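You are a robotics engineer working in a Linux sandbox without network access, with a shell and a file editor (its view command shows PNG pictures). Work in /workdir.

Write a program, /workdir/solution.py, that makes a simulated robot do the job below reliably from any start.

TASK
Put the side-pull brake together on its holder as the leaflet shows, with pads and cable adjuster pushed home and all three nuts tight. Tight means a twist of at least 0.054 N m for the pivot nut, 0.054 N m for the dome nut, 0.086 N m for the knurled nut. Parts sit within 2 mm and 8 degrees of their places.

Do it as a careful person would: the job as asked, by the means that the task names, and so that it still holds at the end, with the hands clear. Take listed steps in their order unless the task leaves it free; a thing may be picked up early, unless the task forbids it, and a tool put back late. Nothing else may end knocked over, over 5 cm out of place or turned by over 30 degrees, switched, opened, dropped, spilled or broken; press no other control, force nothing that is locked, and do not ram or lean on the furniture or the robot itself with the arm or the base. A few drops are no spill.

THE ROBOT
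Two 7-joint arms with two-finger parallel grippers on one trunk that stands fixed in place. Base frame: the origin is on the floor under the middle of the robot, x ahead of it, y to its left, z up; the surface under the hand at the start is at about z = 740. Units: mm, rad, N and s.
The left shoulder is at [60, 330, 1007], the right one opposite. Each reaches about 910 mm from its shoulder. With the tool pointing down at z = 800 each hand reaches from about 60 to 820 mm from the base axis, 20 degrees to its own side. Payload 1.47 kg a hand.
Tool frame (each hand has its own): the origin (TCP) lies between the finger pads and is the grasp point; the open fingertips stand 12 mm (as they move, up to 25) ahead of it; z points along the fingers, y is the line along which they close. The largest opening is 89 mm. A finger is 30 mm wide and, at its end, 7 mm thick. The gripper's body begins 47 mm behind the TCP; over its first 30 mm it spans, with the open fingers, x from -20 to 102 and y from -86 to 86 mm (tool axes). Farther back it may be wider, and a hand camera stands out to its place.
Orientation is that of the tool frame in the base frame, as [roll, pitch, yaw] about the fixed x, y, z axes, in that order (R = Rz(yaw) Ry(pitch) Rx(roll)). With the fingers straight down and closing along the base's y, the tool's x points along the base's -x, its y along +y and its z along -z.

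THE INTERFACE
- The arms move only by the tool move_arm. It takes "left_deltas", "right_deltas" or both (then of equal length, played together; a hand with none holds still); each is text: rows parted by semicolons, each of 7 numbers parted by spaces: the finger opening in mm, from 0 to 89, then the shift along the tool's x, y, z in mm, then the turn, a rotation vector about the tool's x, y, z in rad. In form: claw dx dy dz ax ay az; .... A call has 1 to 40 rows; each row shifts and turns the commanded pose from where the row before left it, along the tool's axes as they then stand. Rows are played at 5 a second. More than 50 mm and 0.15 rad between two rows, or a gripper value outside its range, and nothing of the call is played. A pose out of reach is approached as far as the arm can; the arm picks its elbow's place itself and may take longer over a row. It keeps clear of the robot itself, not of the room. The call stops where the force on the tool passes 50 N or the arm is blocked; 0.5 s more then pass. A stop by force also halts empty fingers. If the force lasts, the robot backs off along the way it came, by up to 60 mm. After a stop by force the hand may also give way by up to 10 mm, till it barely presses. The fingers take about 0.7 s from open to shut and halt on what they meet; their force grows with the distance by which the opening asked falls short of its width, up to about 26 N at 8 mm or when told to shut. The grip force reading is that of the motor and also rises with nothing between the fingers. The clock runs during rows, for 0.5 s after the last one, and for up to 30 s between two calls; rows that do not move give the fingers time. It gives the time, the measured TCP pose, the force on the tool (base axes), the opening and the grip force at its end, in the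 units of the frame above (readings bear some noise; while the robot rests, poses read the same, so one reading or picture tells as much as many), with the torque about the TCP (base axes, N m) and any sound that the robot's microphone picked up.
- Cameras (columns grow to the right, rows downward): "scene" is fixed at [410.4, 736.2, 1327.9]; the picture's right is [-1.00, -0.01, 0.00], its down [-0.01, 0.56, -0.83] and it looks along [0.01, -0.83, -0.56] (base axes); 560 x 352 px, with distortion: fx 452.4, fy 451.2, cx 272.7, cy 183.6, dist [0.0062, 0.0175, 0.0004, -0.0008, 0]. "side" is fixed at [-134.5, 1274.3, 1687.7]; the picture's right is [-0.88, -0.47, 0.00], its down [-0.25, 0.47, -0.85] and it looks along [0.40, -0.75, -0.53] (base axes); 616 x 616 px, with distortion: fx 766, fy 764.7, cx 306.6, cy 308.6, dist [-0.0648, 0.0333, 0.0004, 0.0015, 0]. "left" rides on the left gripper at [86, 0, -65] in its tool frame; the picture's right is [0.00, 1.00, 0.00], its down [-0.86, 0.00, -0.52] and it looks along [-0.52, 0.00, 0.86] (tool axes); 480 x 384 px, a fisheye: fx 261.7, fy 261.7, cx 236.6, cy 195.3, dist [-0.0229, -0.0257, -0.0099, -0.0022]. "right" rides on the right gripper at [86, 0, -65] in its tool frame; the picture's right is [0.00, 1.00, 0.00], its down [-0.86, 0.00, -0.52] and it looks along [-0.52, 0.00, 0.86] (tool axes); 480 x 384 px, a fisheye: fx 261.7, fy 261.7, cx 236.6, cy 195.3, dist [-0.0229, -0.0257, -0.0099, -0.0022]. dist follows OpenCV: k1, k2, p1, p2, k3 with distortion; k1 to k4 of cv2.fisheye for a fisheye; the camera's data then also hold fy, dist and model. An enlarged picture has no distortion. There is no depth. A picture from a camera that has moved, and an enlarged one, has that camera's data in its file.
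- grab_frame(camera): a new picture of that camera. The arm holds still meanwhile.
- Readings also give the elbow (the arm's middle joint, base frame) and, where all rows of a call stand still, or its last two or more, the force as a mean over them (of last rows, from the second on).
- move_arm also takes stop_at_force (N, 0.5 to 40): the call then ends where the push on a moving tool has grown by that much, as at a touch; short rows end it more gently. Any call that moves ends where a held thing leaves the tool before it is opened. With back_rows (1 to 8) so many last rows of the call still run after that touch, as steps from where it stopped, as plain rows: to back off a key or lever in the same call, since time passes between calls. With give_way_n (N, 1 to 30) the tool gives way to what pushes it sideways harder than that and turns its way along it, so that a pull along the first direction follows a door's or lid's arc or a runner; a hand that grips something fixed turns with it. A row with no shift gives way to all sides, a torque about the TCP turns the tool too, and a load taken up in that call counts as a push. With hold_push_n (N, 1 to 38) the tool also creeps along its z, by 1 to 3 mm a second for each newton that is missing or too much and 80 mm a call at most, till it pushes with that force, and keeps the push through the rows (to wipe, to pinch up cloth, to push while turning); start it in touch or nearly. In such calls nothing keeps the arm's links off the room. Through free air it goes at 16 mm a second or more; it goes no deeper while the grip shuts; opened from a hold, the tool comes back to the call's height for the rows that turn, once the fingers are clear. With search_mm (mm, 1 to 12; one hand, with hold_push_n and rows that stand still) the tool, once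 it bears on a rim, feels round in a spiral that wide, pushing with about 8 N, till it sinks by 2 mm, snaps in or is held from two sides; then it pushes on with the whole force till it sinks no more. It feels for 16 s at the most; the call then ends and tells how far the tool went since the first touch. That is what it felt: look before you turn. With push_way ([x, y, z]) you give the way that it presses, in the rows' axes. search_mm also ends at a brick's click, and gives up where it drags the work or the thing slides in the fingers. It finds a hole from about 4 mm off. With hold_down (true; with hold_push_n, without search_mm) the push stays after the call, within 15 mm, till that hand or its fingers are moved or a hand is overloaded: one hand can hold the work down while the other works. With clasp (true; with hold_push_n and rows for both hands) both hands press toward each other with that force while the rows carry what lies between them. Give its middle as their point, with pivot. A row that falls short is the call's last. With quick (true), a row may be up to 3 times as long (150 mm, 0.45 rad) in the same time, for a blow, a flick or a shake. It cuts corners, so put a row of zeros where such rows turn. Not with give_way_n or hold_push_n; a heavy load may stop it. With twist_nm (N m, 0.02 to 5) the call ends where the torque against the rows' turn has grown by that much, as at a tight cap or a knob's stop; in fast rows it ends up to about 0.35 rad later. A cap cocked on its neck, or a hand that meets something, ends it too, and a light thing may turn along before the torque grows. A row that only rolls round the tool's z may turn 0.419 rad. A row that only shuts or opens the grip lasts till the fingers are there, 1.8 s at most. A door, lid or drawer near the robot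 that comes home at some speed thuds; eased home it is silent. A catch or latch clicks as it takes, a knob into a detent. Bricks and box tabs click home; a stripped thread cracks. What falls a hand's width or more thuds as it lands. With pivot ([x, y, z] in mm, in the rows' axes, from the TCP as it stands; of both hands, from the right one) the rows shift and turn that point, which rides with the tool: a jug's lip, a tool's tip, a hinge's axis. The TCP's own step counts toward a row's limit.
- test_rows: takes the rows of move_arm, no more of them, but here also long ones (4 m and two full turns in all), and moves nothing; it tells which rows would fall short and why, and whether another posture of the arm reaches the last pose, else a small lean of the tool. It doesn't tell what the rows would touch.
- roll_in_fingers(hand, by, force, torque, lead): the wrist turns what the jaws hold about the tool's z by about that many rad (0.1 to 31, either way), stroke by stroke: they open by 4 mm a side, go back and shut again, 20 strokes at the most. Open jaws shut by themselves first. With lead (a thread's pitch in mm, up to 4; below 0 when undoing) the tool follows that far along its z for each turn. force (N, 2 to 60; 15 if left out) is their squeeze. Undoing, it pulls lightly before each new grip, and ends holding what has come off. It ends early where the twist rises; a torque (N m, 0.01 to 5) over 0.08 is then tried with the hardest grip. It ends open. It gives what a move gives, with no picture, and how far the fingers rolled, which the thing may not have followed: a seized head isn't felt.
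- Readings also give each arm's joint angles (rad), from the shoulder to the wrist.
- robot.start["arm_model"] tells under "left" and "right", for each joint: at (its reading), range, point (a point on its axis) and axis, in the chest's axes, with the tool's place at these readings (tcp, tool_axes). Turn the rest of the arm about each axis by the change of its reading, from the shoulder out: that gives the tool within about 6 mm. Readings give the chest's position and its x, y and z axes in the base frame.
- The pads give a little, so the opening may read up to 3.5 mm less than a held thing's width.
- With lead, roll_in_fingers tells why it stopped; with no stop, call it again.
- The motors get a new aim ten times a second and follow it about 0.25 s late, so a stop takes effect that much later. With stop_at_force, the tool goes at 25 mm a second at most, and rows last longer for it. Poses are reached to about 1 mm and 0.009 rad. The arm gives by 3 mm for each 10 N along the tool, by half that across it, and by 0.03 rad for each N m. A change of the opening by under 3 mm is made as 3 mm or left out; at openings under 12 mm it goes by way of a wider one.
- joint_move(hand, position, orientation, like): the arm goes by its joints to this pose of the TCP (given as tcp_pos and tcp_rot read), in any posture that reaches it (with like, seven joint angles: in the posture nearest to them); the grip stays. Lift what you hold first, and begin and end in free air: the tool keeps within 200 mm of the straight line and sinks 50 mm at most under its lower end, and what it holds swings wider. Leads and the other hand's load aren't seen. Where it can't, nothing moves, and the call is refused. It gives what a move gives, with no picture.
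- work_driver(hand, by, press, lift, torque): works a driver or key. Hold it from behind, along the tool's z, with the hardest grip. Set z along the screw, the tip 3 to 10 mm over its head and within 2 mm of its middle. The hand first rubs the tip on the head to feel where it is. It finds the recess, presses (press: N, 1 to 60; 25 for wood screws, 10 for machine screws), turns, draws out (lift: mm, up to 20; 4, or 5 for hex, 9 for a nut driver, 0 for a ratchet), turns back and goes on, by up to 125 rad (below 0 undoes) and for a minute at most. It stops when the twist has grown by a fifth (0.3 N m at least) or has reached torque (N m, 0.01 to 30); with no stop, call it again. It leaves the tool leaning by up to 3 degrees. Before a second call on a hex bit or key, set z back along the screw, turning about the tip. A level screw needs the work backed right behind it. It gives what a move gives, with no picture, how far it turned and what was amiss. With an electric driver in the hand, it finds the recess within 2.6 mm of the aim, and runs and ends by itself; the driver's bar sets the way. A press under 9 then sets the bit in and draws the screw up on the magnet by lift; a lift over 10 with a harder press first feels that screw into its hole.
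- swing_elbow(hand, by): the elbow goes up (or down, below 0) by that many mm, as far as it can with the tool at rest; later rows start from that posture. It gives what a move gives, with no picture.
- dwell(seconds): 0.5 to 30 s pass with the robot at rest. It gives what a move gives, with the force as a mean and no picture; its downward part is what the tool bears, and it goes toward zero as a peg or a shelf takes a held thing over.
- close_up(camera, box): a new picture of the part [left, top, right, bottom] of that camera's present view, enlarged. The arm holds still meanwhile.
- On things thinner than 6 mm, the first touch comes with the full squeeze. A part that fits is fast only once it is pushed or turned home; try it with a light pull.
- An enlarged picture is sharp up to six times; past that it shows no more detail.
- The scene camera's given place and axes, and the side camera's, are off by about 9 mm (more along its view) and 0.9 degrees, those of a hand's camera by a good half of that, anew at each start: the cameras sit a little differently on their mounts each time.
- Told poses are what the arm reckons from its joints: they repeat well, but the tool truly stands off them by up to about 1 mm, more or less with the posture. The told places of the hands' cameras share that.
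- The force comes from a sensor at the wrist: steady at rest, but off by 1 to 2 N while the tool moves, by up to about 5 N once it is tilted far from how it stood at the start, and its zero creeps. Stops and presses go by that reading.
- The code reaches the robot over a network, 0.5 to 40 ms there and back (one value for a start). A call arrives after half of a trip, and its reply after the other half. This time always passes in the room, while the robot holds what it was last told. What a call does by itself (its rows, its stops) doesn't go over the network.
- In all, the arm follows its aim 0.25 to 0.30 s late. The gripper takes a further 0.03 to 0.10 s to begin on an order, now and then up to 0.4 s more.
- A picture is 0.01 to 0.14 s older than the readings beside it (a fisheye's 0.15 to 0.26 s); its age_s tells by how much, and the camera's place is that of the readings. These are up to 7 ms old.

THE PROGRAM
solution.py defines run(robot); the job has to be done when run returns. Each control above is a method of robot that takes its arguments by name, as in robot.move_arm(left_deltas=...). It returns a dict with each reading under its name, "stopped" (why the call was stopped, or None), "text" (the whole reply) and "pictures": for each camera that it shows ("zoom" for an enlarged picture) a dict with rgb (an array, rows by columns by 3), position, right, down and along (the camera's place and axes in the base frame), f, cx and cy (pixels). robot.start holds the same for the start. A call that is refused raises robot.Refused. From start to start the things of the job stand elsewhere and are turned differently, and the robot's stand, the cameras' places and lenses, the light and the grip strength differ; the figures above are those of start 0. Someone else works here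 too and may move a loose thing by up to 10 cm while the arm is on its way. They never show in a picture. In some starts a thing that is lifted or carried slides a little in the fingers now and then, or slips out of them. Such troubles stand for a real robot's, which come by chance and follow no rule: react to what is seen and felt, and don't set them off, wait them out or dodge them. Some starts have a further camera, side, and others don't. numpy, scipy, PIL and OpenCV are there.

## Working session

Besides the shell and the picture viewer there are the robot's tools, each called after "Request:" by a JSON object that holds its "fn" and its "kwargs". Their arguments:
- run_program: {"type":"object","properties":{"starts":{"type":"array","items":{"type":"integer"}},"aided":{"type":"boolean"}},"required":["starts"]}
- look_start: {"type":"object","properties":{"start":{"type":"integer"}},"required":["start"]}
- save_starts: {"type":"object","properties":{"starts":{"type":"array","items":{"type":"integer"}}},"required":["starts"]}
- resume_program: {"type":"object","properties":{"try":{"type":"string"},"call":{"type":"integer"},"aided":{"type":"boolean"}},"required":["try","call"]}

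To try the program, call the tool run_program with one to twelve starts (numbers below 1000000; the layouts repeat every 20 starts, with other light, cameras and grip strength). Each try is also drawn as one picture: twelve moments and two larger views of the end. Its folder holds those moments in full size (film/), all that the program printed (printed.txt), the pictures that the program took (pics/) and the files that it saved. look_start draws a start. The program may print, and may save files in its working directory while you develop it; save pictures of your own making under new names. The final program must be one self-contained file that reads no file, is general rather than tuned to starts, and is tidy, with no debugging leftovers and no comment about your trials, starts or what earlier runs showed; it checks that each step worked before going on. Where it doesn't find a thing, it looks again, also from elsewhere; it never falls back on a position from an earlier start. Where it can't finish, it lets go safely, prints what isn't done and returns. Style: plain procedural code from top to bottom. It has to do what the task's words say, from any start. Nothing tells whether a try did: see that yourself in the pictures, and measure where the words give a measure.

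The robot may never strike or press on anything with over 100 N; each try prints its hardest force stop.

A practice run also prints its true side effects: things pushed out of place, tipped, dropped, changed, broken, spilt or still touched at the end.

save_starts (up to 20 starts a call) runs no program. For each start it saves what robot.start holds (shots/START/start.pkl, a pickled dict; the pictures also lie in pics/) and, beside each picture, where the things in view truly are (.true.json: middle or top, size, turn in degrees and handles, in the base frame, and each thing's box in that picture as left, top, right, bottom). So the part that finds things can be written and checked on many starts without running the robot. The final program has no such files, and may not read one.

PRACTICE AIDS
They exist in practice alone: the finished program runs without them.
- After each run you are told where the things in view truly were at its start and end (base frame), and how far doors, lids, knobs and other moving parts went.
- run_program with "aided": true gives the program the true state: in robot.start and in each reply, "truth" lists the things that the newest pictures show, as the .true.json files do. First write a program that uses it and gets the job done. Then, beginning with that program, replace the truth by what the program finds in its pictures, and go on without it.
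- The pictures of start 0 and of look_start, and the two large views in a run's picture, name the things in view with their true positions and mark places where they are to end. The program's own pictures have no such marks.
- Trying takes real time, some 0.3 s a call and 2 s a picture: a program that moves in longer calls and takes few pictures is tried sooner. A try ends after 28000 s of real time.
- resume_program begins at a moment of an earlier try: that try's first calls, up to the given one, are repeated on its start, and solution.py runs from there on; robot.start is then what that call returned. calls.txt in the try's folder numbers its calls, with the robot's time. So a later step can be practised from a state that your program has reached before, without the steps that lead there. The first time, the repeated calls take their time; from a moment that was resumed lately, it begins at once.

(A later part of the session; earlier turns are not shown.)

Request:
{"fn": "run_program", "kwargs": {"starts": [200,201,203,204,206,207,208,209,213,214,218,219]}}

```text
start 200: the program ran to its end; ended at 1065 s after 649 calls; force stops 0; side effects: none; picture: runs/036_start200/film.png
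truly, at the start (base frame, mm): pivot spacer middle [577.0, 272.0, 753.0], turned 47.0 degrees; return spring middle [585.0, 170.0, 760.0], turned -90.0 degrees; brass washer middle [520.0, 245.0, 758.0], turned -90.0 degrees; red brake arm middle [573.0, -228.0, 752.0], turned 42.0 degrees; nylon washer middle [520.0, 200.0, 758.0], turned -90.0 degrees; silver brake arm middle [426.0, -145.0, 765.0], turned -99.0 degrees; brass washer middle [520.0, 155.0, 758.0], turned -90.0 degrees; brake pad middle [333.0, -48.0, 761.0], turned 128.0 degrees; brake pad middle [437.0, 95.0, 770.0], turned 28.0 degrees; cable adjuster middle [392.0, 245.0, 755.0], turned -90.0 degrees; cable washer middle [460.0, 155.0, 758.0], turned -90.0 degrees; pivot nut middle [460.0, 245.0, 759.0], turned -90.0 degrees; dome nut middle [460.0, 200.0, 762.0], turned -90.0 degrees; knurled nut middle [398.0, 82.0, 753.0], turned -174.0 degrees; brake holder middle [521.0, 36.0, 779.0], turned -90.0 degrees; brake board middle [495.0, 30.0, 758.0], turned -90.0 degrees
truly, at the end (base frame, mm): pivot spacer middle [535.0, 30.0, 771.0], turned -43.0 degrees; return spring middle [525.0, 30.0, 778.0], turned -90.0 degrees; brass washer middle [536.0, 30.0, 798.0], turned -149.0 degrees; red brake arm middle [510.0, 42.0, 784.0], turned -91.0 degrees; nylon washer middle [535.0, 30.0, 790.0], turned -13.0 degrees; silver brake arm middle [523.0, 56.0, 784.0], turned -90.0 degrees; brass washer middle [535.0, 30.0, 782.0], turned -15.0 degrees; brake pad middle [483.0, 46.0, 790.0], turned 89.0 degrees; brake pad middle [483.0, 14.0, 790.0], turned -91.0 degrees; cable adjuster middle [569.0, 86.0, 793.0], turned -90.0 degrees; cable washer middle [533.0, 85.0, 790.0], turned -114.0 degrees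; pivot nut middle [535.0, 30.0, 802.0], turned 30.0 degrees; dome nut middle [535.0, 30.0, 810.0], turned -91.0 degrees; knurled nut middle [532.0, 86.0, 795.0], turned -47.0 degrees

start 201: the program ran to its end; ended at 555 s after 350 calls; force stops 0; side effects: none; picture: runs/036_start201/film.png
truly, at the start (base frame, mm): pivot spacer middle [517.0, 111.0, 753.0], turned -100.0 degrees; return spring middle [535.0, 20.0, 760.0], turned -90.0 degrees; brass washer middle [470.0, 95.0, 758.0], turned -90.0 degrees; red brake arm middle [544.0, -299.0, 759.0], turned -12.0 degrees; nylon washer middle [470.0, 50.0, 758.0], turned -90.0 degrees; silver brake arm middle [399.0, -277.0, 756.0], turned 146.0 degrees; brass washer middle [470.0, 5.0, 758.0], turned -90.0 degrees; brake pad middle [433.0, 144.0, 761.0], turned -179.0 degrees; brake pad middle [368.0, -153.0, 770.0], turned 62.0 degrees; cable adjuster middle [342.0, 95.0, 755.0], turned -90.0 degrees; cable washer middle [410.0, 5.0, 758.0], turned -90.0 degrees; pivot nut middle [410.0, 95.0, 759.0], turned -90.0 degrees; dome nut middle [410.0, 50.0, 762.0], turned -90.0 degrees; knurled nut middle [385.0, -62.0, 753.0], turned -42.0 degrees; brake holder middle [471.0, -114.0, 779.0], turned -90.0 degrees; brake board middle [445.0, -120.0, 758.0], turned -90.0 degrees
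truly, at the end (base frame, mm): pivot spacer middle [485.0, -120.0, 771.0], turned 169.0 degrees; return spring middle [475.0, -120.0, 778.0], turned -89.0 degrees; brass washer middle [485.0, -120.0, 798.0], turned -148.0 degrees; red brake arm middle [460.0, -107.0, 784.0], turned -90.0 degrees; nylon washer middle [485.0, -120.0, 790.0], turned -14.0 degrees; silver brake arm middle [473.0, -93.0, 784.0], turned -90.0 degrees; brass washer middle [485.0, -120.0, 782.0], turned -14.0 degrees; brake pad middle [433.0, 144.0, 761.0], turned -179.0 degrees; brake pad middle [368.0, -153.0, 770.0], turned 62.0 degrees; cable adjuster middle [342.0, 95.0, 755.0], turned -90.0 degrees; cable washer middle [410.0, 5.0, 758.0], turned -90.0 degrees; pivot nut middle [454.0, -114.0, 769.0], turned -67.0 degrees; dome nut middle [410.0, 50.0, 762.0], turned -90.0 degrees; knurled nut middle [385.0, -62.0, 753.0], turned -42.0 degrees; brake board middle [445.0, -120.0, 758.0], turned -90.0 degrees
Not finished: the pivot nut cannot be gripped as it lies. Not fitted: pivot nut, dome nut, red arm's pad, silver arm's pad, cable adjuster, cable washer, knurled nut

start 203: the program ran to its end; ended at 1099 s after 663 calls; force stops 0; side effects: none; picture: runs/036_start203/film.png
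truly, at the start (base frame, mm): pivot spacer middle [702.0, 51.0, 744.0], turned -110.0 degrees; return spring middle [635.0, 70.0, 760.0], turned -90.0 degrees; brass washer middle [570.0, 145.0, 758.0], turned -90.0 degrees; red brake arm middle [624.0, -242.0, 766.0], turned -90.0 degrees; nylon washer middle [570.0, 100.0, 758.0], turned -90.0 degrees; silver brake arm middle [446.0, -214.0, 756.0], turned -102.0 degrees; brass washer middle [570.0, 55.0, 758.0], turned -90.0 degrees; brake pad middle [382.0, 124.0, 761.0], turned -168.0 degrees; brake pad middle [473.0, -12.0, 770.0], turned -47.0 degrees; cable adjuster middle [442.0, 145.0, 755.0], turned -90.0 degrees; cable washer middle [510.0, 55.0, 758.0], turned -90.0 degrees; pivot nut middle [510.0, 145.0, 759.0], turned -90.0 degrees; dome nut middle [510.0, 100.0, 762.0], turned -90.0 degrees; knurled nut middle [451.0, -96.0, 753.0], turned -141.0 degrees; brake holder middle [571.0, -64.0, 779.0], turned -90.0 degrees; brake board middle [545.0, -70.0, 758.0], turned -90.0 degrees
truly, at the end (base frame, mm): pivot spacer middle [585.0, -71.0, 771.0], turned -21.0 degrees; return spring middle [575.0, -71.0, 778.0], turned -90.0 degrees; brass washer middle [585.0, -71.0, 798.0], turned 180.0 degrees; red brake arm middle [560.0, -58.0, 784.0], turned -91.0 degrees; nylon washer middle [585.0, -71.0, 790.0], turned -151.0 degrees; silver brake arm middle [573.0, -44.0, 784.0], turned -90.0 degrees; brass washer middle [585.0, -71.0, 782.0], turned 180.0 degrees; brake pad middle [533.0, -87.0, 790.0], turned -91.0 degrees; brake pad middle [534.0, -53.0, 790.0], turned 90.0 degrees; cable adjuster middle [620.0, -15.0, 793.0], turned -91.0 degrees; cable washer middle [582.0, -14.0, 790.0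], turned -107.0 degrees; pivot nut middle [585.0, -71.0, 802.0], turned -90.0 degrees; dome nut middle [585.0, -71.0, 810.0], turned 15.0 degrees; knurled nut middle [582.0, -14.0, 795.0], turned -173.0 degrees

start 204: the program ran to its end; ended at 1143 s after 716 calls; force stops 0; side effects: none; picture: runs/036_start204/film.png
truly, at the start (base frame, mm): pivot spacer middle [603.0, 212.0, 753.0], turned -151.0 degrees; return spring middle [585.0, 120.0, 760.0], turned -90.0 degrees; brass washer middle [520.0, 195.0, 758.0], turned -90.0 degrees; red brake arm middle [574.0, -192.0, 766.0], turned -90.0 degrees; nylon washer middle [520.0, 150.0, 758.0], turned -90.0 degrees; silver brake arm middle [337.0, -176.0, 751.0], turned 131.0 degrees; brass washer middle [520.0, 105.0, 758.0], turned -90.0 degrees; brake pad middle [332.0, -80.0, 761.0], turned 34.0 degrees; brake pad middle [412.0, 103.0, 770.0], turned 12.0 degrees; cable adjuster middle [392.0, 195.0, 755.0], turned -90.0 degrees; cable washer middle [460.0, 105.0, 758.0], turned -90.0 degrees; pivot nut middle [460.0, 195.0, 759.0], turned -90.0 degrees; dome nut middle [460.0, 150.0, 762.0], turned -90.0 degrees; knurled nut middle [608.0, 52.0, 753.0], turned -71.0 degrees; brake holder middle [521.0, -14.0, 779.0], turned -90.0 degrees; brake board middle [495.0, -20.0, 758.0], turned -90.0 degrees
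truly, at the end (base frame, mm): pivot spacer middle [535.0, -21.0, 771.0], turned 119.0 degrees; return spring middle [525.0, -21.0, 778.0], turned -90.0 degrees; brass washer middle [535.0, -20.0, 798.0], turned -14.0 degrees; red brake arm middle [509.0, -8.0, 784.0], turned -91.0 degrees; nylon washer middle [535.0, -20.0, 790.0], turned -12.0 degrees; silver brake arm middle [523.0, 6.0, 784.0], turned -90.0 degrees; brass washer middle [535.0, -21.0, 782.0], turned -149.0 degrees; brake pad middle [483.0, -37.0, 790.0], turned -90.0 degrees; brake pad middle [483.0, -4.0, 790.0], turned 89.0 degrees; cable adjuster middle [569.0, 35.0, 793.0], turned -89.0 degrees; cable washer middle [532.0, 35.0, 790.0], turned -126.0 degrees; pivot nut middle [535.0, -21.0, 802.0], turned 30.0 degrees; dome nut middle [535.0, -21.0, 810.0], turned 30.0 degrees; knurled nut middle [531.0, 36.0, 795.0], turned 57.0 degrees

start 206: the program ran to its end; ended at 1091 s after 671 calls; force stops 0; side effects: none; picture: runs/036_start206/film.png
truly, at the start (base frame, mm): pivot spacer middle [596.0, 148.0, 744.0], turned 128.0 degrees; return spring middle [535.0, 120.0, 760.0], turned -90.0 degrees; brass washer middle [470.0, 195.0, 758.0], turned -90.0 degrees; red brake arm middle [542.0, -150.0, 759.0], turned -22.0 degrees; nylon washer middle [470.0, 150.0, 758.0], turned -90.0 degrees; silver brake arm middle [369.0, -205.0, 756.0], turned 128.0 degrees; brass washer middle [470.0, 105.0, 758.0], turned -90.0 degrees; brake pad middle [281.0, 30.0, 761.0], turned 39.0 degrees; brake pad middle [380.0, 37.0, 770.0], turned 76.0 degrees; cable adjuster middle [342.0, 195.0, 755.0], turned -90.0 degrees; cable washer middle [410.0, 105.0, 758.0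], turned -90.0 degrees; pivot nut middle [410.0, 195.0, 759.0], turned -90.0 degrees; dome nut middle [410.0, 150.0, 762.0], turned -90.0 degrees; knurled nut middle [361.0, -51.0, 753.0], turned -143.0 degrees; brake holder middle [471.0, -14.0, 779.0], turned -90.0 degrees; brake board middle [445.0, -20.0, 758.0], turned -90.0 degrees
truly, at the end (base frame, mm): pivot spacer middle [485.0, -21.0, 771.0], turned -142.0 degrees; return spring middle [475.0, -21.0, 778.0], turned -90.0 degrees; brass washer middle [486.0, -21.0, 798.0], turned -150.0 degrees; red brake arm middle [460.0, -8.0, 784.0], turned -91.0 degrees; nylon washer middle [485.0, -21.0, 790.0], turned -148.0 degrees; silver brake arm middle [474.0, 6.0, 784.0], turned -90.0 degrees; brass washer middle [485.0, -21.0, 782.0], turned -150.0 degrees; brake pad middle [433.0, -38.0, 790.0], turned -91.0 degrees; brake pad middle [434.0, -5.0, 790.0], turned 90.0 degrees; cable adjuster middle [520.0, 35.0, 793.0], turned -89.0 degrees; cable washer middle [482.0, 35.0, 790.0], turned -110.0 degrees; pivot nut middle [486.0, -21.0, 802.0], turned 30.0 degrees; dome nut middle [486.0, -21.0, 810.0], turned -90.0 degrees; knurled nut middle [482.0, 35.0, 795.0], turned 179.0 degrees

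start 207: the program ran to its end; ended at 1198 s after 745 calls; force stops 0; side effects: none; picture: runs/036_start207/film.png
truly, at the start (base frame, mm): pivot spacer middle [693.0, 125.0, 749.0], turned 92.0 degrees; return spring middle [635.0, 120.0, 760.0], turned -90.0 degrees; brass washer middle [570.0, 195.0, 758.0], turned -90.0 degrees; red brake arm middle [611.0, -267.0, 754.0], turned 0.0 degrees; nylon washer middle [570.0, 150.0, 758.0], turned -90.0 degrees; silver brake arm middle [420.0, -193.0, 751.0], turned 116.0 degrees; brass washer middle [570.0, 105.0, 758.0], turned -90.0 degrees; brake pad middle [375.0, 145.0, 745.0], turned -110.0 degrees; brake pad middle [468.0, 51.0, 770.0], turned 144.0 degrees; cable adjuster middle [442.0, 195.0, 755.0], turned -90.0 degrees; cable washer middle [510.0, 105.0, 758.0], turned -90.0 degrees; pivot nut middle [510.0, 195.0, 759.0], turned -90.0 degrees; dome nut middle [510.0, 150.0, 762.0], turned -90.0 degrees; knurled nut middle [471.0, -47.0, 753.0], turned 17.0 degrees; brake board middle [545.0, -20.0, 758.0], turned -90.0 degrees; brake holder middle [571.0, -14.0, 779.0], turned -90.0 degrees
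truly, at the end (base frame, mm): pivot spacer middle [586.0, -20.0, 771.0], turned -56.0 degrees; return spring middle [576.0, -20.0, 778.0], turned -89.0 degrees; brass washer middle [586.0, -20.0, 798.0], turned -149.0 degrees; red brake arm middle [561.0, -7.0, 784.0], turned -91.0 degrees; nylon washer middle [586.0, -20.0, 790.0], turned -148.0 degrees; silver brake arm middle [574.0, 7.0, 784.0], turned -90.0 degrees; brake pad middle [534.0, -36.0, 790.0], turned -90.0 degrees; brake pad middle [534.0, -3.0, 790.0], turned 90.0 degrees; cable adjuster middle [621.0, 36.0, 793.0], turned -91.0 degrees; cable washer middle [584.0, 36.0, 790.0], turned -111.0 degrees; pivot nut middle [586.0, -20.0, 802.0], turned -90.0 degrees; dome nut middle [586.0, -20.0, 810.0], turned -89.0 degrees; knurled nut middle [583.0, 36.0, 795.0], turned 21.0 degrees

start 208: the program ran to its end; ended at 1352 s after 866 calls; force stops 0; side effects: none; picture: runs/036_start208/film.png
truly, at the start (base frame, mm): pivot spacer middle [521.0, 74.0, 753.0], turned -169.0 degrees; return spring middle [485.0, 20.0, 760.0], turned -90.0 degrees; brass washer middle [420.0, 95.0, 758.0], turned -90.0 degrees; red brake arm middle [506.0, -237.0, 758.0], turned 176.0 degrees; nylon washer middle [420.0, 50.0, 758.0], turned -90.0 degrees; silver brake arm middle [313.0, -279.0, 756.0], turned -123.0 degrees; brass washer middle [420.0, 5.0, 758.0], turned -90.0 degrees; brake pad middle [233.0, -71.0, 761.0], turned 71.0 degrees; brake pad middle [515.0, -56.0, 770.0], turned 39.0 degrees; cable adjuster middle [292.0, 95.0, 755.0], turned -90.0 degrees; cable washer middle [360.0, 5.0, 758.0], turned -90.0 degrees; pivot nut middle [360.0, 95.0, 759.0], turned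 -90.0 degrees; dome nut middle [360.0, 50.0, 762.0], turned -90.0 degrees; knurled nut middle [315.0, -172.0, 753.0], turned -99.0 degrees; brake holder middle [421.0, -114.0, 779.0], turned -90.0 degrees; brake board middle [395.0, -120.0, 758.0], turned -90.0 degrees
truly, at the end (base frame, mm): pivot spacer middle [436.0, -120.0, 771.0], turned 174.0 degrees; return spring middle [426.0, -119.0, 778.0], turned -93.0 degrees; brass washer middle [436.0, -120.0, 798.0], turned 173.0 degrees; red brake arm middle [410.0, -107.0, 784.0], turned -91.0 degrees; nylon washer middle [436.0, -120.0, 790.0], turned -112.0 degrees; silver brake arm middle [424.0, -93.0, 784.0], turned -90.0 degrees; brass washer middle [436.0, -120.0, 782.0], turned -104.0 degrees; brake pad middle [384.0, -136.0, 790.0], turned -91.0 degrees; brake pad middle [384.0, -103.0, 790.0], turned 90.0 degrees; cable adjuster middle [470.0, -64.0, 793.0], turned -89.0 degrees; cable washer middle [433.0, -64.0, 790.0], turned -113.0 degrees; pivot nut middle [436.0, -120.0, 802.0], turned 30.0 degrees; dome nut middle [436.0, -120.0, 810.0], turned -90.0 degrees; knurled nut middle [433.0, -64.0, 795.0], turned -134.0 degrees; brake board middle [395.0, -120.0, 758.0], turned -90.0 degrees; brake holder middle [422.0, -114.0, 779.0], turned -90.0 degrees

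start 209: the program ran to its end; ended at 1199 s after 846 calls; force stops 0; side effects: none; picture: runs/036_start209/film.png
truly, at the start (base frame, mm): pivot spacer middle [616.0, 164.0, 753.0], turned -143.0 degrees; return spring middle [585.0, 70.0, 760.0], turned -90.0 degrees; brass washer middle [520.0, 145.0, 758.0], turned -90.0 degrees; red brake arm middle [574.0, -242.0, 766.0], turned -90.0 degrees; nylon washer middle [520.0, 100.0, 758.0], turned -90.0 degrees; silver brake arm middle [428.0, -256.0, 756.0], turned 111.0 degrees; brass washer middle [520.0, 55.0, 758.0], turned -90.0 degrees; brake pad middle [381.0, -111.0, 770.0], turned 162.0 degrees; brake pad middle [426.0, -8.0, 770.0], turned 144.0 degrees; cable adjuster middle [392.0, 145.0, 755.0], turned -90.0 degrees; cable washer middle [460.0, 55.0, 758.0], turned -90.0 degrees; pivot nut middle [460.0, 145.0, 759.0], turned -90.0 degrees; dome nut middle [460.0, 100.0, 762.0], turned -90.0 degrees; knurled nut middle [400.0, -140.0, 753.0], turned -90.0 degrees; brake holder middle [521.0, -64.0, 779.0], turned -90.0 degrees; brake board middle [495.0, -70.0, 758.0], turned -90.0 degrees
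truly, at the end (base frame, mm): pivot spacer middle [535.0, -71.0, 771.0], turned -125.0 degrees; return spring middle [525.0, -71.0, 778.0], turned -89.0 degrees; brass washer middle [536.0, -71.0, 798.0], turned -180.0 degrees; red brake arm middle [510.0, -58.0, 784.0], turned -92.0 degrees; nylon washer middle [535.0, -71.0, 790.0], turned 178.0 degrees; silver brake arm middle [523.0, -44.0, 784.0], turned -90.0 degrees; brass washer middle [536.0, -71.0, 782.0], turned -150.0 degrees; brake pad middle [483.0, -87.0, 790.0], turned -92.0 degrees; brake pad middle [483.0, -54.0, 790.0], turned 89.0 degrees; cable adjuster middle [570.0, -15.0, 793.0], turned -91.0 degrees; cable washer middle [533.0, -15.0, 790.0], turned -111.0 degrees; pivot nut middle [535.0, -71.0, 802.0], turned -130.0 degrees; dome nut middle [535.0, -71.0, 810.0], turned 30.0 degrees; knurled nut middle [533.0, -15.0, 795.0], turned -130.0 degrees

start 213: the program ran to its end; ended at 1219 s after 737 calls; force stops 0; side effects: none; picture: runs/036_start213/film.png
truly, at the start (base frame, mm): pivot spacer middle [673.0, 272.0, 744.0], turned -110.0 degrees; return spring middle [535.0, 170.0, 760.0], turned -90.0 degrees; brass washer middle [470.0, 245.0, 758.0], turned -90.0 degrees; red brake arm middle [529.0, -208.0, 759.0], turned 30.0 degrees; nylon washer middle [470.0, 200.0, 758.0], turned -90.0 degrees; silver brake arm middle [449.0, -99.0, 756.0], turned -92.0 degrees; brass washer middle [470.0, 155.0, 758.0], turned -90.0 degrees; brake pad middle [281.0, 208.0, 761.0], turned -143.0 degrees; brake pad middle [434.0, 126.0, 770.0], turned 124.0 degrees; cable adjuster middle [342.0, 245.0, 755.0], turned -90.0 degrees; cable washer middle [410.0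, 155.0, 758.0], turned -90.0 degrees; pivot nut middle [410.0, 245.0, 759.0], turned -90.0 degrees; dome nut middle [410.0, 200.0, 762.0], turned -90.0 degrees; knurled nut middle [560.0, 65.0, 753.0], turned -109.0 degrees; brake holder middle [471.0, 36.0, 779.0], turned -90.0 degrees; brake board middle [445.0, 30.0, 758.0], turned -90.0 degrees
truly, at the end (base frame, mm): pivot spacer middle [486.0, 30.0, 771.0], turned 24.0 degrees; return spring middle [476.0, 30.0, 778.0], turned -90.0 degrees; brass washer middle [486.0, 29.0, 798.0], turned -14.0 degrees; red brake arm middle [460.0, 43.0, 784.0], turned -91.0 degrees; nylon washer middle [486.0, 30.0, 790.0], turned -16.0 degrees; silver brake arm middle [474.0, 56.0, 784.0], turned -90.0 degrees; brass washer middle [486.0, 30.0, 782.0], turned -180.0 degrees; brake pad middle [434.0, 46.0, 790.0], turned 90.0 degrees; brake pad middle [433.0, 13.0, 790.0], turned -90.0 degrees; cable adjuster middle [520.0, 86.0, 793.0], turned -90.0 degrees; cable washer middle [482.0, 86.0, 790.0], turned -150.0 degrees; pivot nut middle [486.0, 30.0, 802.0], turned 31.0 degrees; dome nut middle [486.0, 30.0, 810.0], turned -90.0 degrees; knurled nut middle [482.0, 86.0, 795.0], turned -124.0 degrees

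start 214: the program ran to its end; ended at 1160 s after 698 calls; force stops 0; side effects: none; picture: runs/036_start214/film.png
truly, at the start (base frame, mm): pivot spacer middle [559.0, 244.0, 744.0], turned 121.0 degrees; return spring middle [535.0, 120.0, 760.0], turned -90.0 degrees; brass washer middle [470.0, 195.0, 758.0], turned -90.0 degrees; red brake arm middle [546.0, -181.0, 759.0], turned 114.0 degrees; nylon washer middle [470.0, 150.0, 758.0], turned -90.0 degrees; silver brake arm middle [418.0, -177.0, 756.0], turned 144.0 degrees; brass washer middle [470.0, 105.0, 758.0], turned -90.0 degrees; brake pad middle [501.0, 212.0, 770.0], turned 39.0 degrees; brake pad middle [374.0, -1.0, 770.0], turned -161.0 degrees; cable adjuster middle [342.0, 195.0, 755.0], turned -90.0 degrees; cable washer middle [410.0, 105.0, 758.0], turned -90.0 degrees; pivot nut middle [410.0, 195.0, 759.0], turned -90.0 degrees; dome nut middle [410.0, 150.0, 762.0], turned -90.0 degrees; knurled nut middle [560.0, -61.0, 753.0], turned 51.0 degrees; brake holder middle [471.0, -14.0, 779.0], turned -90.0 degrees; brake board middle [445.0, -20.0, 758.0], turned -90.0 degrees
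truly, at the end (base frame, mm): pivot spacer middle [486.0, -21.0, 771.0], turned 125.0 degrees; return spring middle [476.0, -21.0, 778.0], turned -89.0 degrees; brass washer middle [486.0, -20.0, 798.0], turned -11.0 degrees; red brake arm middle [461.0, -7.0, 784.0], turned -91.0 degrees; nylon washer middle [486.0, -20.0, 790.0], turned -152.0 degrees; silver brake arm middle [474.0, 7.0, 784.0], turned -91.0 degrees; brass washer middle [485.0, -21.0, 782.0], turned -17.0 degrees; brake pad middle [434.0, -37.0, 790.0], turned -91.0 degrees; brake pad middle [434.0, -3.0, 790.0], turned 89.0 degrees; cable adjuster middle [520.0, 35.0, 793.0], turned -89.0 degrees; cable washer middle [483.0, 35.0, 790.0], turned -106.0 degrees; pivot nut middle [486.0, -20.0, 802.0], turned -90.0 degrees; dome nut middle [486.0, -20.0, 810.0], turned 29.0 degrees; knurled nut middle [483.0, 36.0, 795.0], turned -44.0 degrees

start 218: the program ran to its end; ended at 1073 s after 699 calls; force stops 0; side effects: none; picture: runs/036_start218/film.png
truly, at the start (base frame, mm): pivot spacer middle [528.0, 242.0, 753.0], turned -15.0 degrees; return spring middle [535.0, 170.0, 760.0], turned -90.0 degrees; brass washer middle [470.0, 245.0, 758.0], turned -90.0 degrees; red brake arm middle [533.0, -112.0, 759.0], turned 13.0 degrees; nylon washer middle [470.0, 200.0, 758.0], turned -90.0 degrees; silver brake arm middle [311.0, -160.0, 751.0], turned -150.0 degrees; brass washer middle [470.0, 155.0, 758.0], turned -90.0 degrees; brake pad middle [316.0, 142.0, 770.0], turned -157.0 degrees; brake pad middle [345.0, 125.0, 770.0], turned -90.0 degrees; cable adjuster middle [342.0, 245.0, 755.0], turned -90.0 degrees; cable washer middle [410.0, 155.0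, 758.0], turned -90.0 degrees; pivot nut middle [410.0, 245.0, 759.0], turned -90.0 degrees; dome nut middle [410.0, 200.0, 762.0], turned -90.0 degrees; knurled nut middle [369.0, 33.0, 753.0], turned -157.0 degrees; brake holder middle [471.0, 36.0, 779.0], turned -90.0 degrees; brake board middle [445.0, 30.0, 758.0], turned -90.0 degrees
truly, at the end (base frame, mm): pivot spacer middle [485.0, 30.0, 771.0], turned -78.0 degrees; return spring middle [475.0, 30.0, 778.0], turned -89.0 degrees; brass washer middle [485.0, 30.0, 797.0], turned -147.0 degrees; red brake arm middle [459.0, 42.0, 784.0], turned -89.0 degrees; nylon washer middle [485.0, 30.0, 789.0], turned -149.0 degrees; silver brake arm middle [473.0, 57.0, 784.0], turned -90.0 degrees; brass washer middle [485.0, 30.0, 782.0], turned -149.0 degrees; brake pad middle [316.0, 142.0, 770.0], turned -157.0 degrees; brake pad middle [345.0, 125.0, 770.0], turned -90.0 degrees; cable adjuster middle [342.0, 245.0, 756.0], turned -90.0 degrees; cable washer middle [410.0, 155.0, 758.0], turned -90.0 degrees; pivot nut middle [485.0, 30.0, 802.0], turned -90.0 degrees; dome nut middle [433.0, 218.0, 754.0], turned 93.0 degrees; knurled nut middle [369.0, 33.0, 753.0], turned -157.0 degrees
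Not finished: the dome nut has turned in the fingers. Not fitted: dome nut, red arm's pad, silver arm's pad, cable adjuster, cable washer, knurled nut

start 219: the program ran to its end; ended at 1112 s after 678 calls; force stops 0; side effects: none; picture: runs/036_start219/film.png
truly, at the start (base frame, mm): pivot spacer middle [655.0, 69.0, 744.0], turned 157.0 degrees; return spring middle [585.0, 20.0, 760.0], turned -90.0 degrees; brass washer middle [520.0, 95.0, 758.0], turned -90.0 degrees; red brake arm middle [599.0, -273.0, 759.0], turned 113.0 degrees; nylon washer middle [520.0, 50.0, 758.0], turned -90.0 degrees; silver brake arm middle [442.0, -244.0, 756.0], turned -78.0 degrees; brass washer middle [520.0, 5.0, 758.0], turned -90.0 degrees; brake pad middle [386.0, -90.0, 770.0], turned 127.0 degrees; brake pad middle [620.0, -57.0, 770.0], turned -40.0 degrees; cable adjuster middle [392.0, 95.0, 755.0], turned -90.0 degrees; cable washer middle [460.0, 5.0, 758.0], turned -90.0 degrees; pivot nut middle [460.0, 95.0, 759.0], turned -90.0 degrees; dome nut middle [460.0, 50.0, 762.0], turned -90.0 degrees; knurled nut middle [421.0, -144.0, 753.0], turned -73.0 degrees; brake holder middle [521.0, -114.0, 779.0], turned -90.0 degrees; brake board middle [495.0, -120.0, 758.0], turned -90.0 degrees
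truly, at the end (base frame, mm): pivot spacer middle [536.0, -120.0, 771.0], turned -113.0 degrees; return spring middle [526.0, -120.0, 778.0], turned -90.0 degrees; brass washer middle [536.0, -120.0, 798.0], turned 180.0 degrees; red brake arm middle [510.0, -107.0, 784.0], turned -91.0 degrees; nylon washer middle [536.0, -120.0, 790.0], turned -151.0 degrees; silver brake arm middle [524.0, -93.0, 784.0], turned -90.0 degrees; brass washer middle [536.0, -120.0, 782.0], turned -14.0 degrees; brake pad middle [483.0, -136.0, 790.0], turned -91.0 degrees; brake pad middle [484.0, -102.0, 790.0], turned 89.0 degrees; cable adjuster middle [570.0, -64.0, 793.0], turned -89.0 degrees; cable washer middle [532.0, -64.0, 790.0], turned 173.0 degrees; pivot nut middle [536.0, -120.0, 802.0], turned -90.0 degrees; dome nut middle [536.0, -120.0, 810.0], turned 30.0 degrees; knurled nut middle [533.0, -64.0, 795.0], turned -65.0 degrees
```

```bash
cd /workdir; for d in runs/036_*; do echo "== $d $(grep REAL $d/log.txt | tail -n1)"; grep "TROUBLE\|TIGHT\|brake \|SOUND" $d/log.txt | cut -c1-130 | tr '\n' '|' ; echo; done
```

```text
== runs/036_start200 1065 REAL 3876 cpu 56
526 TIGHT pivot nut 0.13 turns 6.02 0.4|645 TIGHT dome nut 0.16 turns 4.04 0.1|1048 TIGHT knurled nut 0.1 turns 6.64 0|1061 brake [-0.2  -0.21]|
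== runs/036_start201 555 REAL 1086 cpu 100
440 TROUBLE stopped in row 18 (left hand): the held thing left the tool; the commanded pose is now the measured one|472 TROUBLE the pivot nut cannot be gripped as it lies|494 TROUBLE the pivot nut cannot be gripped as it lies|516 TROUBLE the pivot nut cannot be gripped as it lies|538 TROUBLE the pivot nut cannot be gripped as it lies|
== runs/036_start203 1099 REAL 4237 cpu 64
116 TROUBLE the arm fell short|117 TROUBLE the arm fell short|119 TROUBLE the arm fell short|121 TROUBLE the arm fell short|536 TIGHT pivot nut 0.15 turns 6.03 0.5|599 TROUBLE a move was refused: row 2 steps farther than a row can; nothing moved|701 TIGHT dome nut 0.19 turns 3.61 0.4|1086 TIGHT knurled nut 0.11 turns 6.38 0|1094 brake [-0.1   0.49]|
== runs/036_start204 1143 REAL 4177 cpu 58
520 TIGHT pivot nut 0.15 turns 6.02 1.4|654 TIGHT dome nut 0.12 turns 4.07 0|1088 TIGHT knurled nut 0.12 turns 6.99 0|1097 brake [ 0.02 -0.26]|1138 brake [-0.08  0.01]|
== runs/036_start206 1091 REAL 4088 cpu 65
268 TROUBLE stopped in row 5 (right hand): the held thing left the tool; the commanded pose is now the measured one|523 TROUBLE the pivot nut is not in the fingers|587 TIGHT pivot nut 0.11 turns 2.41 1.3|702 TIGHT dome nut 0.12 turns 4.02 0.1|1078 TIGHT knurled nut 0.1 turns 6.77 0|1087 brake [-0.13  0.23]|
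== runs/036_start207 1198 REAL 4471 cpu 69
574 TIGHT pivot nut 0.14 turns 6.05 1.1|664 TIGHT dome nut 0.13 turns 4.05 0.8|699 TROUBLE the arm fell short|700 TROUBLE while getting clear the arm fell short|701 TROUBLE while getting clear the arm fell short|701 TROUBLE while getting clear the arm fell short|1164 TIGHT knurled nut 0.11 turns 7.38 0|1174 brake [-0.74  1.17]|1193 brake [-0.67  0.69]|
== runs/036_start208 1352 REAL 4313 cpu 95
156 TROUBLE the arm fell short|360 TROUBLE the arm fell short|481 TROUBLE the arm fell short|528 TROUBLE the arm fell short|575 TROUBLE the arm fell short|622 TROUBLE the arm fell short|795 TIGHT pivot nut 0.14 turns 6.02 1.0|910 TIGHT dome nut 0.13 turns 4.03 0|1313 TIGHT knurled nut 0.11 turns 6.07 0|1324 TROUBLE the knurled nut is not on its seat|1341 TIGHT knurled nut 0.12 turns 0.02 2.1|1348 brake [-0.07 -0.19]|
== runs/036_start209 1199 REAL 4623 cpu 74
164 TROUBLE stopped in row 6 (left hand): the held thing left the tool; the commanded pose is now the measured one|305 TROUBLE the arm fell short|383 TROUBLE the arm fell short|383 TROUBLE while getting clear the holder was not found|383 TROUBLE while getting clear the holder was not found|383 TROUBLE while getting clear the holder was not found|384 TROUBLE the arm fell short|384 TROUBLE while getting clear the holder was not found|384 TROUBLE while getting clear the holder was not found|384 TROUBLE while getting clear the holder was not found|385 TROUBLE the arm fell short|585 TIGHT pivot nut 0.17 turns 6.13 0.4|696 TIGHT dome nut 0.17 turns 4.03 0.3|1181 TIGHT knurled nut 0.1 turns 8.42 0|1195 brake [-0.66  0.06]|
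== runs/036_start213 1219 REAL 4351 cpu 89
160 TROUBLE the fingers could not get round the pivot spacer|676 TIGHT pivot nut 0.13 turns 6.84 0|770 TIGHT dome nut 0.14 turns 4.03 0|1146 TIGHT knurled nut 0.1 turns 6.31 0|1156 brake [-0.03  0.37]|1196 brake [-0.32  1.1 ]|1214 brake [-0.46  0.38]|
== runs/036_start214 1160 REAL 3912 cpu 71
589 TIGHT pivot nut 0.13 turns 7.18 0|694 TIGHT dome nut 0.15 turns 4.01 0.5|1060 TIGHT knurled nut 0.11 turns 6.09 0|1072 TROUBLE the knurled nut is not on its seat|1101 TIGHT knurled nut 0.1 turns 0.28 2.1|1113 brake [-0.81  0.11]|1155 brake [-0.79  0.51]|
== runs/036_start218 1073 REAL 3235 cpu 93
174 TROUBLE the pivot spacer is not where it was|352 TROUBLE stopped in row 5 (right hand): the held thing left the tool; the commanded pose is now the measured one|689 TIGHT pivot nut 0.14 turns 6.26 0.5|723 TROUBLE the dome nut has turned in the fingers|865 TROUBLE the dome nut has turned in the fingers|947 TROUBLE the dome nut does not go in|995 TROUBLE the dome nut has turned in the fingers|1047 TROUBLE the dome nut has turned in the fingers|
== runs/036_start219 1112 REAL 4131 cpu 61
539 TIGHT pivot nut 0.14 turns 6.01 1.2|642 TIGHT dome nut 0.15 turns 4.02 0.6|1057 TIGHT knurled nut 0.1 turns 6.69 0|1065 brake [ 0.   -0.16]|1108 brake [-0.32  0.39]|
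```

```bash
cd /workdir; awk '$1>=395' runs/036_start201/log.txt | cut -c1-200 | grep -v "blobs" | head -60
```

```text
401 reached False [ 0.02  0.32 -0.23] [0.  0.3 0.1]
402 closed 16.7 16.6 28.2 [-0.2  0.3  0. ]
408 held second brass washer [-0.47  0.02 -0.  ] [-0.   1.1  0. ] 0.78 59
408 holder [-0.36  0.39 -0.  ] 0.6 at [-0.5  0.4] -0.0 arms [(-0.2, array([ 0.1, -0.1])), (-0.6, array([ 0.1, -0. ]))]
410 above [-0.19  0.54 -3.95]
414 advance -0.05 [ 0.2  0.3 -0.2]
414 entry [0.13 0.34 7.05] [ 0.2  0.3 -0.2]
417 advance 0.4 [-0.2  0.1 -0.3]
421 seat second brass washer 0.64 [-0.03 -0.19  0.1 ] [ 0.2 -0.1  0. ] 60
421 DONE second brass washer
421 REAL 852 cpu 47
421 PLAN fitting_plans pivot nut left 0.4 18 [ 0.   0.  25.4] yaws 1.05 3.14 leans [0. 0.] z 50.0 unreachable 0
425 hover pivot nut 0.78 [-1.3  0.4 -0. ] 61
432 reached False [ 0.21  0.36 -0.04] [ 0.3  0.3 -0.1]
433 closed 10.1 10 27.8 [0.2 0.3 0.1]
440 TROUBLE stopped in row 18 (left hand): the held thing left the tool; the commanded pose is now the measured one
448 holder [ 0.24 -0.51  0.1 ] 0.74 at [-0.2 -0.1] 0.0 arms [(-0.4, array([ 0.2, -0.2])), (-0.5, array([ 0.1, -0. ]))]
448 REAL 898 cpu 48
455 seat pivot nut 0.03 [ 0.24 -0.33  8.09] [ 0.1  0.  -2.7] 63
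461 seat pivot nut 0.06 [ 0.23 -0.31  7.94] [ 0.   0.1 22.4] 64
466 examined right [-29.   7.   5.] [] 66
472 examined right [-29.   7.   5.] [('nut', 0.6)] 67
472   found pivot nut [ 453.8 -113.5  770.6] 0
472 no plan fitting_plans 0 0
472 no plan turning_plans 0 0
472 no plan shifting_plans 0 0
472 no plan fitting_plans 0 0
472 no plan turning_plans 0 0
472 no plan shifting_plans 0 0
472 TROUBLE the pivot nut cannot be gripped as it lies
487 holder [ 0.24 -0.23  0.08] 0.73 at [-0.  -0.3] -0.1 arms [(-0.5, array([ 0.3, -0.2])), (-0.5, array([ 0.1, -0.1]))]
487 REAL 964 cpu 62
490 examined right [-31.   6.  23.] [] 69
494 examined right [-31.   6.  23.] [('nut', 0.62)] 70
494   found pivot nut [ 453.7 -113.6  770.6] 0
494 no plan fitting_plans 0 0
494 no plan turning_plans 0 0
494 no plan shifting_plans 0 0
494 no plan fitting_plans 0 0
494 no plan turning_plans 0 0
494 no plan shifting_plans 0 0
494 TROUBLE the pivot nut cannot be gripped as it lies
508 holder [0.2  0.09 0.07] 0.73 at [ 0.2 -0.2] -0.1 arms [(-0.5, array([ 0.4, -0.2])), (-0.5, array([ 0.1, -0.1]))]
508 REAL 1000 cpu 74
512 examined right [-31.   6.  23.] [] 72
516 examined right [-31.   6.  23.] [('nut', 0.62)] 73
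516   found pivot nut [ 453.8 -113.5  770.6] 0
516 no plan fitting_plans 0 0
516 no plan turning_plans 0 0
516 no plan shifting_plans 0 0
516 no plan fitting_plans 0 0
516 no plan turning_plans 0 0
516 no plan shifting_plans 0 0
516 TROUBLE the pivot nut cannot be gripped as it lies
530 holder [-0.24  0.05 -0.02] 0.73 at [-0.  -0.1] -0.1 arms [(-0.5, array([ 0.4, -0.3])), (-0.5, array([ 0.1, -0.2]))]
530 REAL 1043 cpu 87
534 examined right [-31.   6.  23.] [] 75
538 examined right [-31.   6.  23.] [('nut', 0.63)] 76
538   found pivot nut [ 453.3 -113.4  770.6] 0
538 no plan fitting_plans 0 0
```

```bash
cd /workdir && ls runs | tail -15 && wc -l src/* && grep -n -i -E "dome" runs/036_start218/log.txt | cut -c1-220 | head -80
```

```text
035_start75
035_start76
035_start77
036_start200
036_start201
036_start203
036_start204
036_start206
036_start207
036_start208
036_start209
036_start213
036_start214
036_start218
036_start219
  146 src/a_geom.py
  138 src/b_fit.py
  210 src/c_models.py
  188 src/d_motion.py
  156 src/e_look.py
  330 src/f_find.py
  262 src/g_plan.py
  363 src/h_work.py
  182 src/i_job.py
 1975 total
197:703 PLAN fitting_plans dome nut left 0.0 18 [ 0.   0.  25.4] yaws 3.14 3.14 leans [0. 0.] z 55.0 unreachable 0
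198:710 hover dome nut 0.51 [-0.7 -1.2  0. ] 81
201:723 held dome nut [-0.56  0.04 -0.  ] [0.  0.1 0. ] 0.45 82
203:723 TROUBLE the dome nut has turned in the fingers
208:750 examined left [-76. 169.   5.] [('dome', 0.0)] 85
211:762 examined left [-43. 168.   5.] [('dome', 0.65)] 88
212:762   found dome nut [439.8 199.2 754.1] 86
214:762 PLAN turning_plans dome nut left 11.0 20 [ 0.  24.8  9.6] yaws 3.28 0.52 leans [41. 15.] z 8.0 unreachable 0
215:771 hover dome nut 0.53 [-0.6 -0.4  0. ] 89
220:805 examined left [-45. 191.   5.] [('dome', 0.61)] 91
221:805   found dome nut [444.2 225.1 753.8] 89
223:805 PLAN turning_plans dome nut left 10.5 20 [ 0.  21.1 14. ] yaws 0.55 0.52 leans [59.  0.] z 2.9 unreachable 0
224:815 hover dome nut 0.51 [-0.6  0.1  0. ] 92
229:846 examined left [-45. 194.   5.] [('dome', 0.62)] 94
230:846   found dome nut [437.4 223.1 754.1] 0
231:846 PLAN fitting_plans dome nut left 0.4 18 [ 0.   0.  25.4] yaws 2.12 3.14 leans [0. 0.] z 55.0 unreachable 0
232:851 hover dome nut 0.56 [-0.5  0.1  0. ] 95
235:865 held dome nut [ 0.04 -0.   -0.  ] [ 0.  -0.1 -0. ] 0.47 96
237:865 TROUBLE the dome nut has turned in the fingers
242:891 examined left [-48. 192.   5.] [('dome', 0.61)] 99
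243:891   found dome nut [438.9 220.1 754.1] 0
244:891 PLAN fitting_plans dome nut left 0.4 18 [ 0.   0.  25.4] yaws 3.18 3.14 leans [0. 0.] z 55.0 unreachable 0
245:897 hover dome nut 0.5 [-1.   0.2  0. ] 100
248:910 held dome nut [-0.29 -0.01 -0.  ] [-0.   0.   0.1] 0.45 101
256:924 held dome nut [ 0.51 -0.02  0.  ] [-0.  -0.1  0.1] 0.58 102
263:936 held dome nut [ 0.07 -0.05 -0.  ] [-0.  -0.1  0.1] 0.59 103
270:947 TROUBLE the dome nut does not go in
275:974 examined left [-47. 190.   5.] [('dome', 0.61)] 106
276:974   found dome nut [437.1 221.5 754.1] 0
277:974 PLAN fitting_plans dome nut left 0.4 18 [ 0.   0.  25.4] yaws 1.08 3.14 leans [0. 0.] z 55.0 unreachable 0
278:980 hover dome nut 0.49 [ 0.2 -0.2  0. ] 107
281:995 held dome nut [ 0.01  0.02 -0.  ] [ 0.  -0.1 -0. ] 0.46 108
283:995 TROUBLE the dome nut has turned in the fingers
288:1023 examined left [-48. 190.   5.] [('dome', 0.63)] 111
289:1023   found dome nut [435.8 219.  754.1] 0
290:1023 PLAN fitting_plans dome nut left 0.8 18 [ 0.   0.  25.4] yaws 0.05 3.14 leans [0. 0.] z 55.0 unreachable 0
291:1030 hover dome nut 0.48 [ 0.3 -0.5  0. ] 112
294:1047 held dome nut [-0.13 -0.08 -0.  ] [-0.   0.   0.1] 0.49 113
296:1047 TROUBLE the dome nut has turned in the fingers
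```

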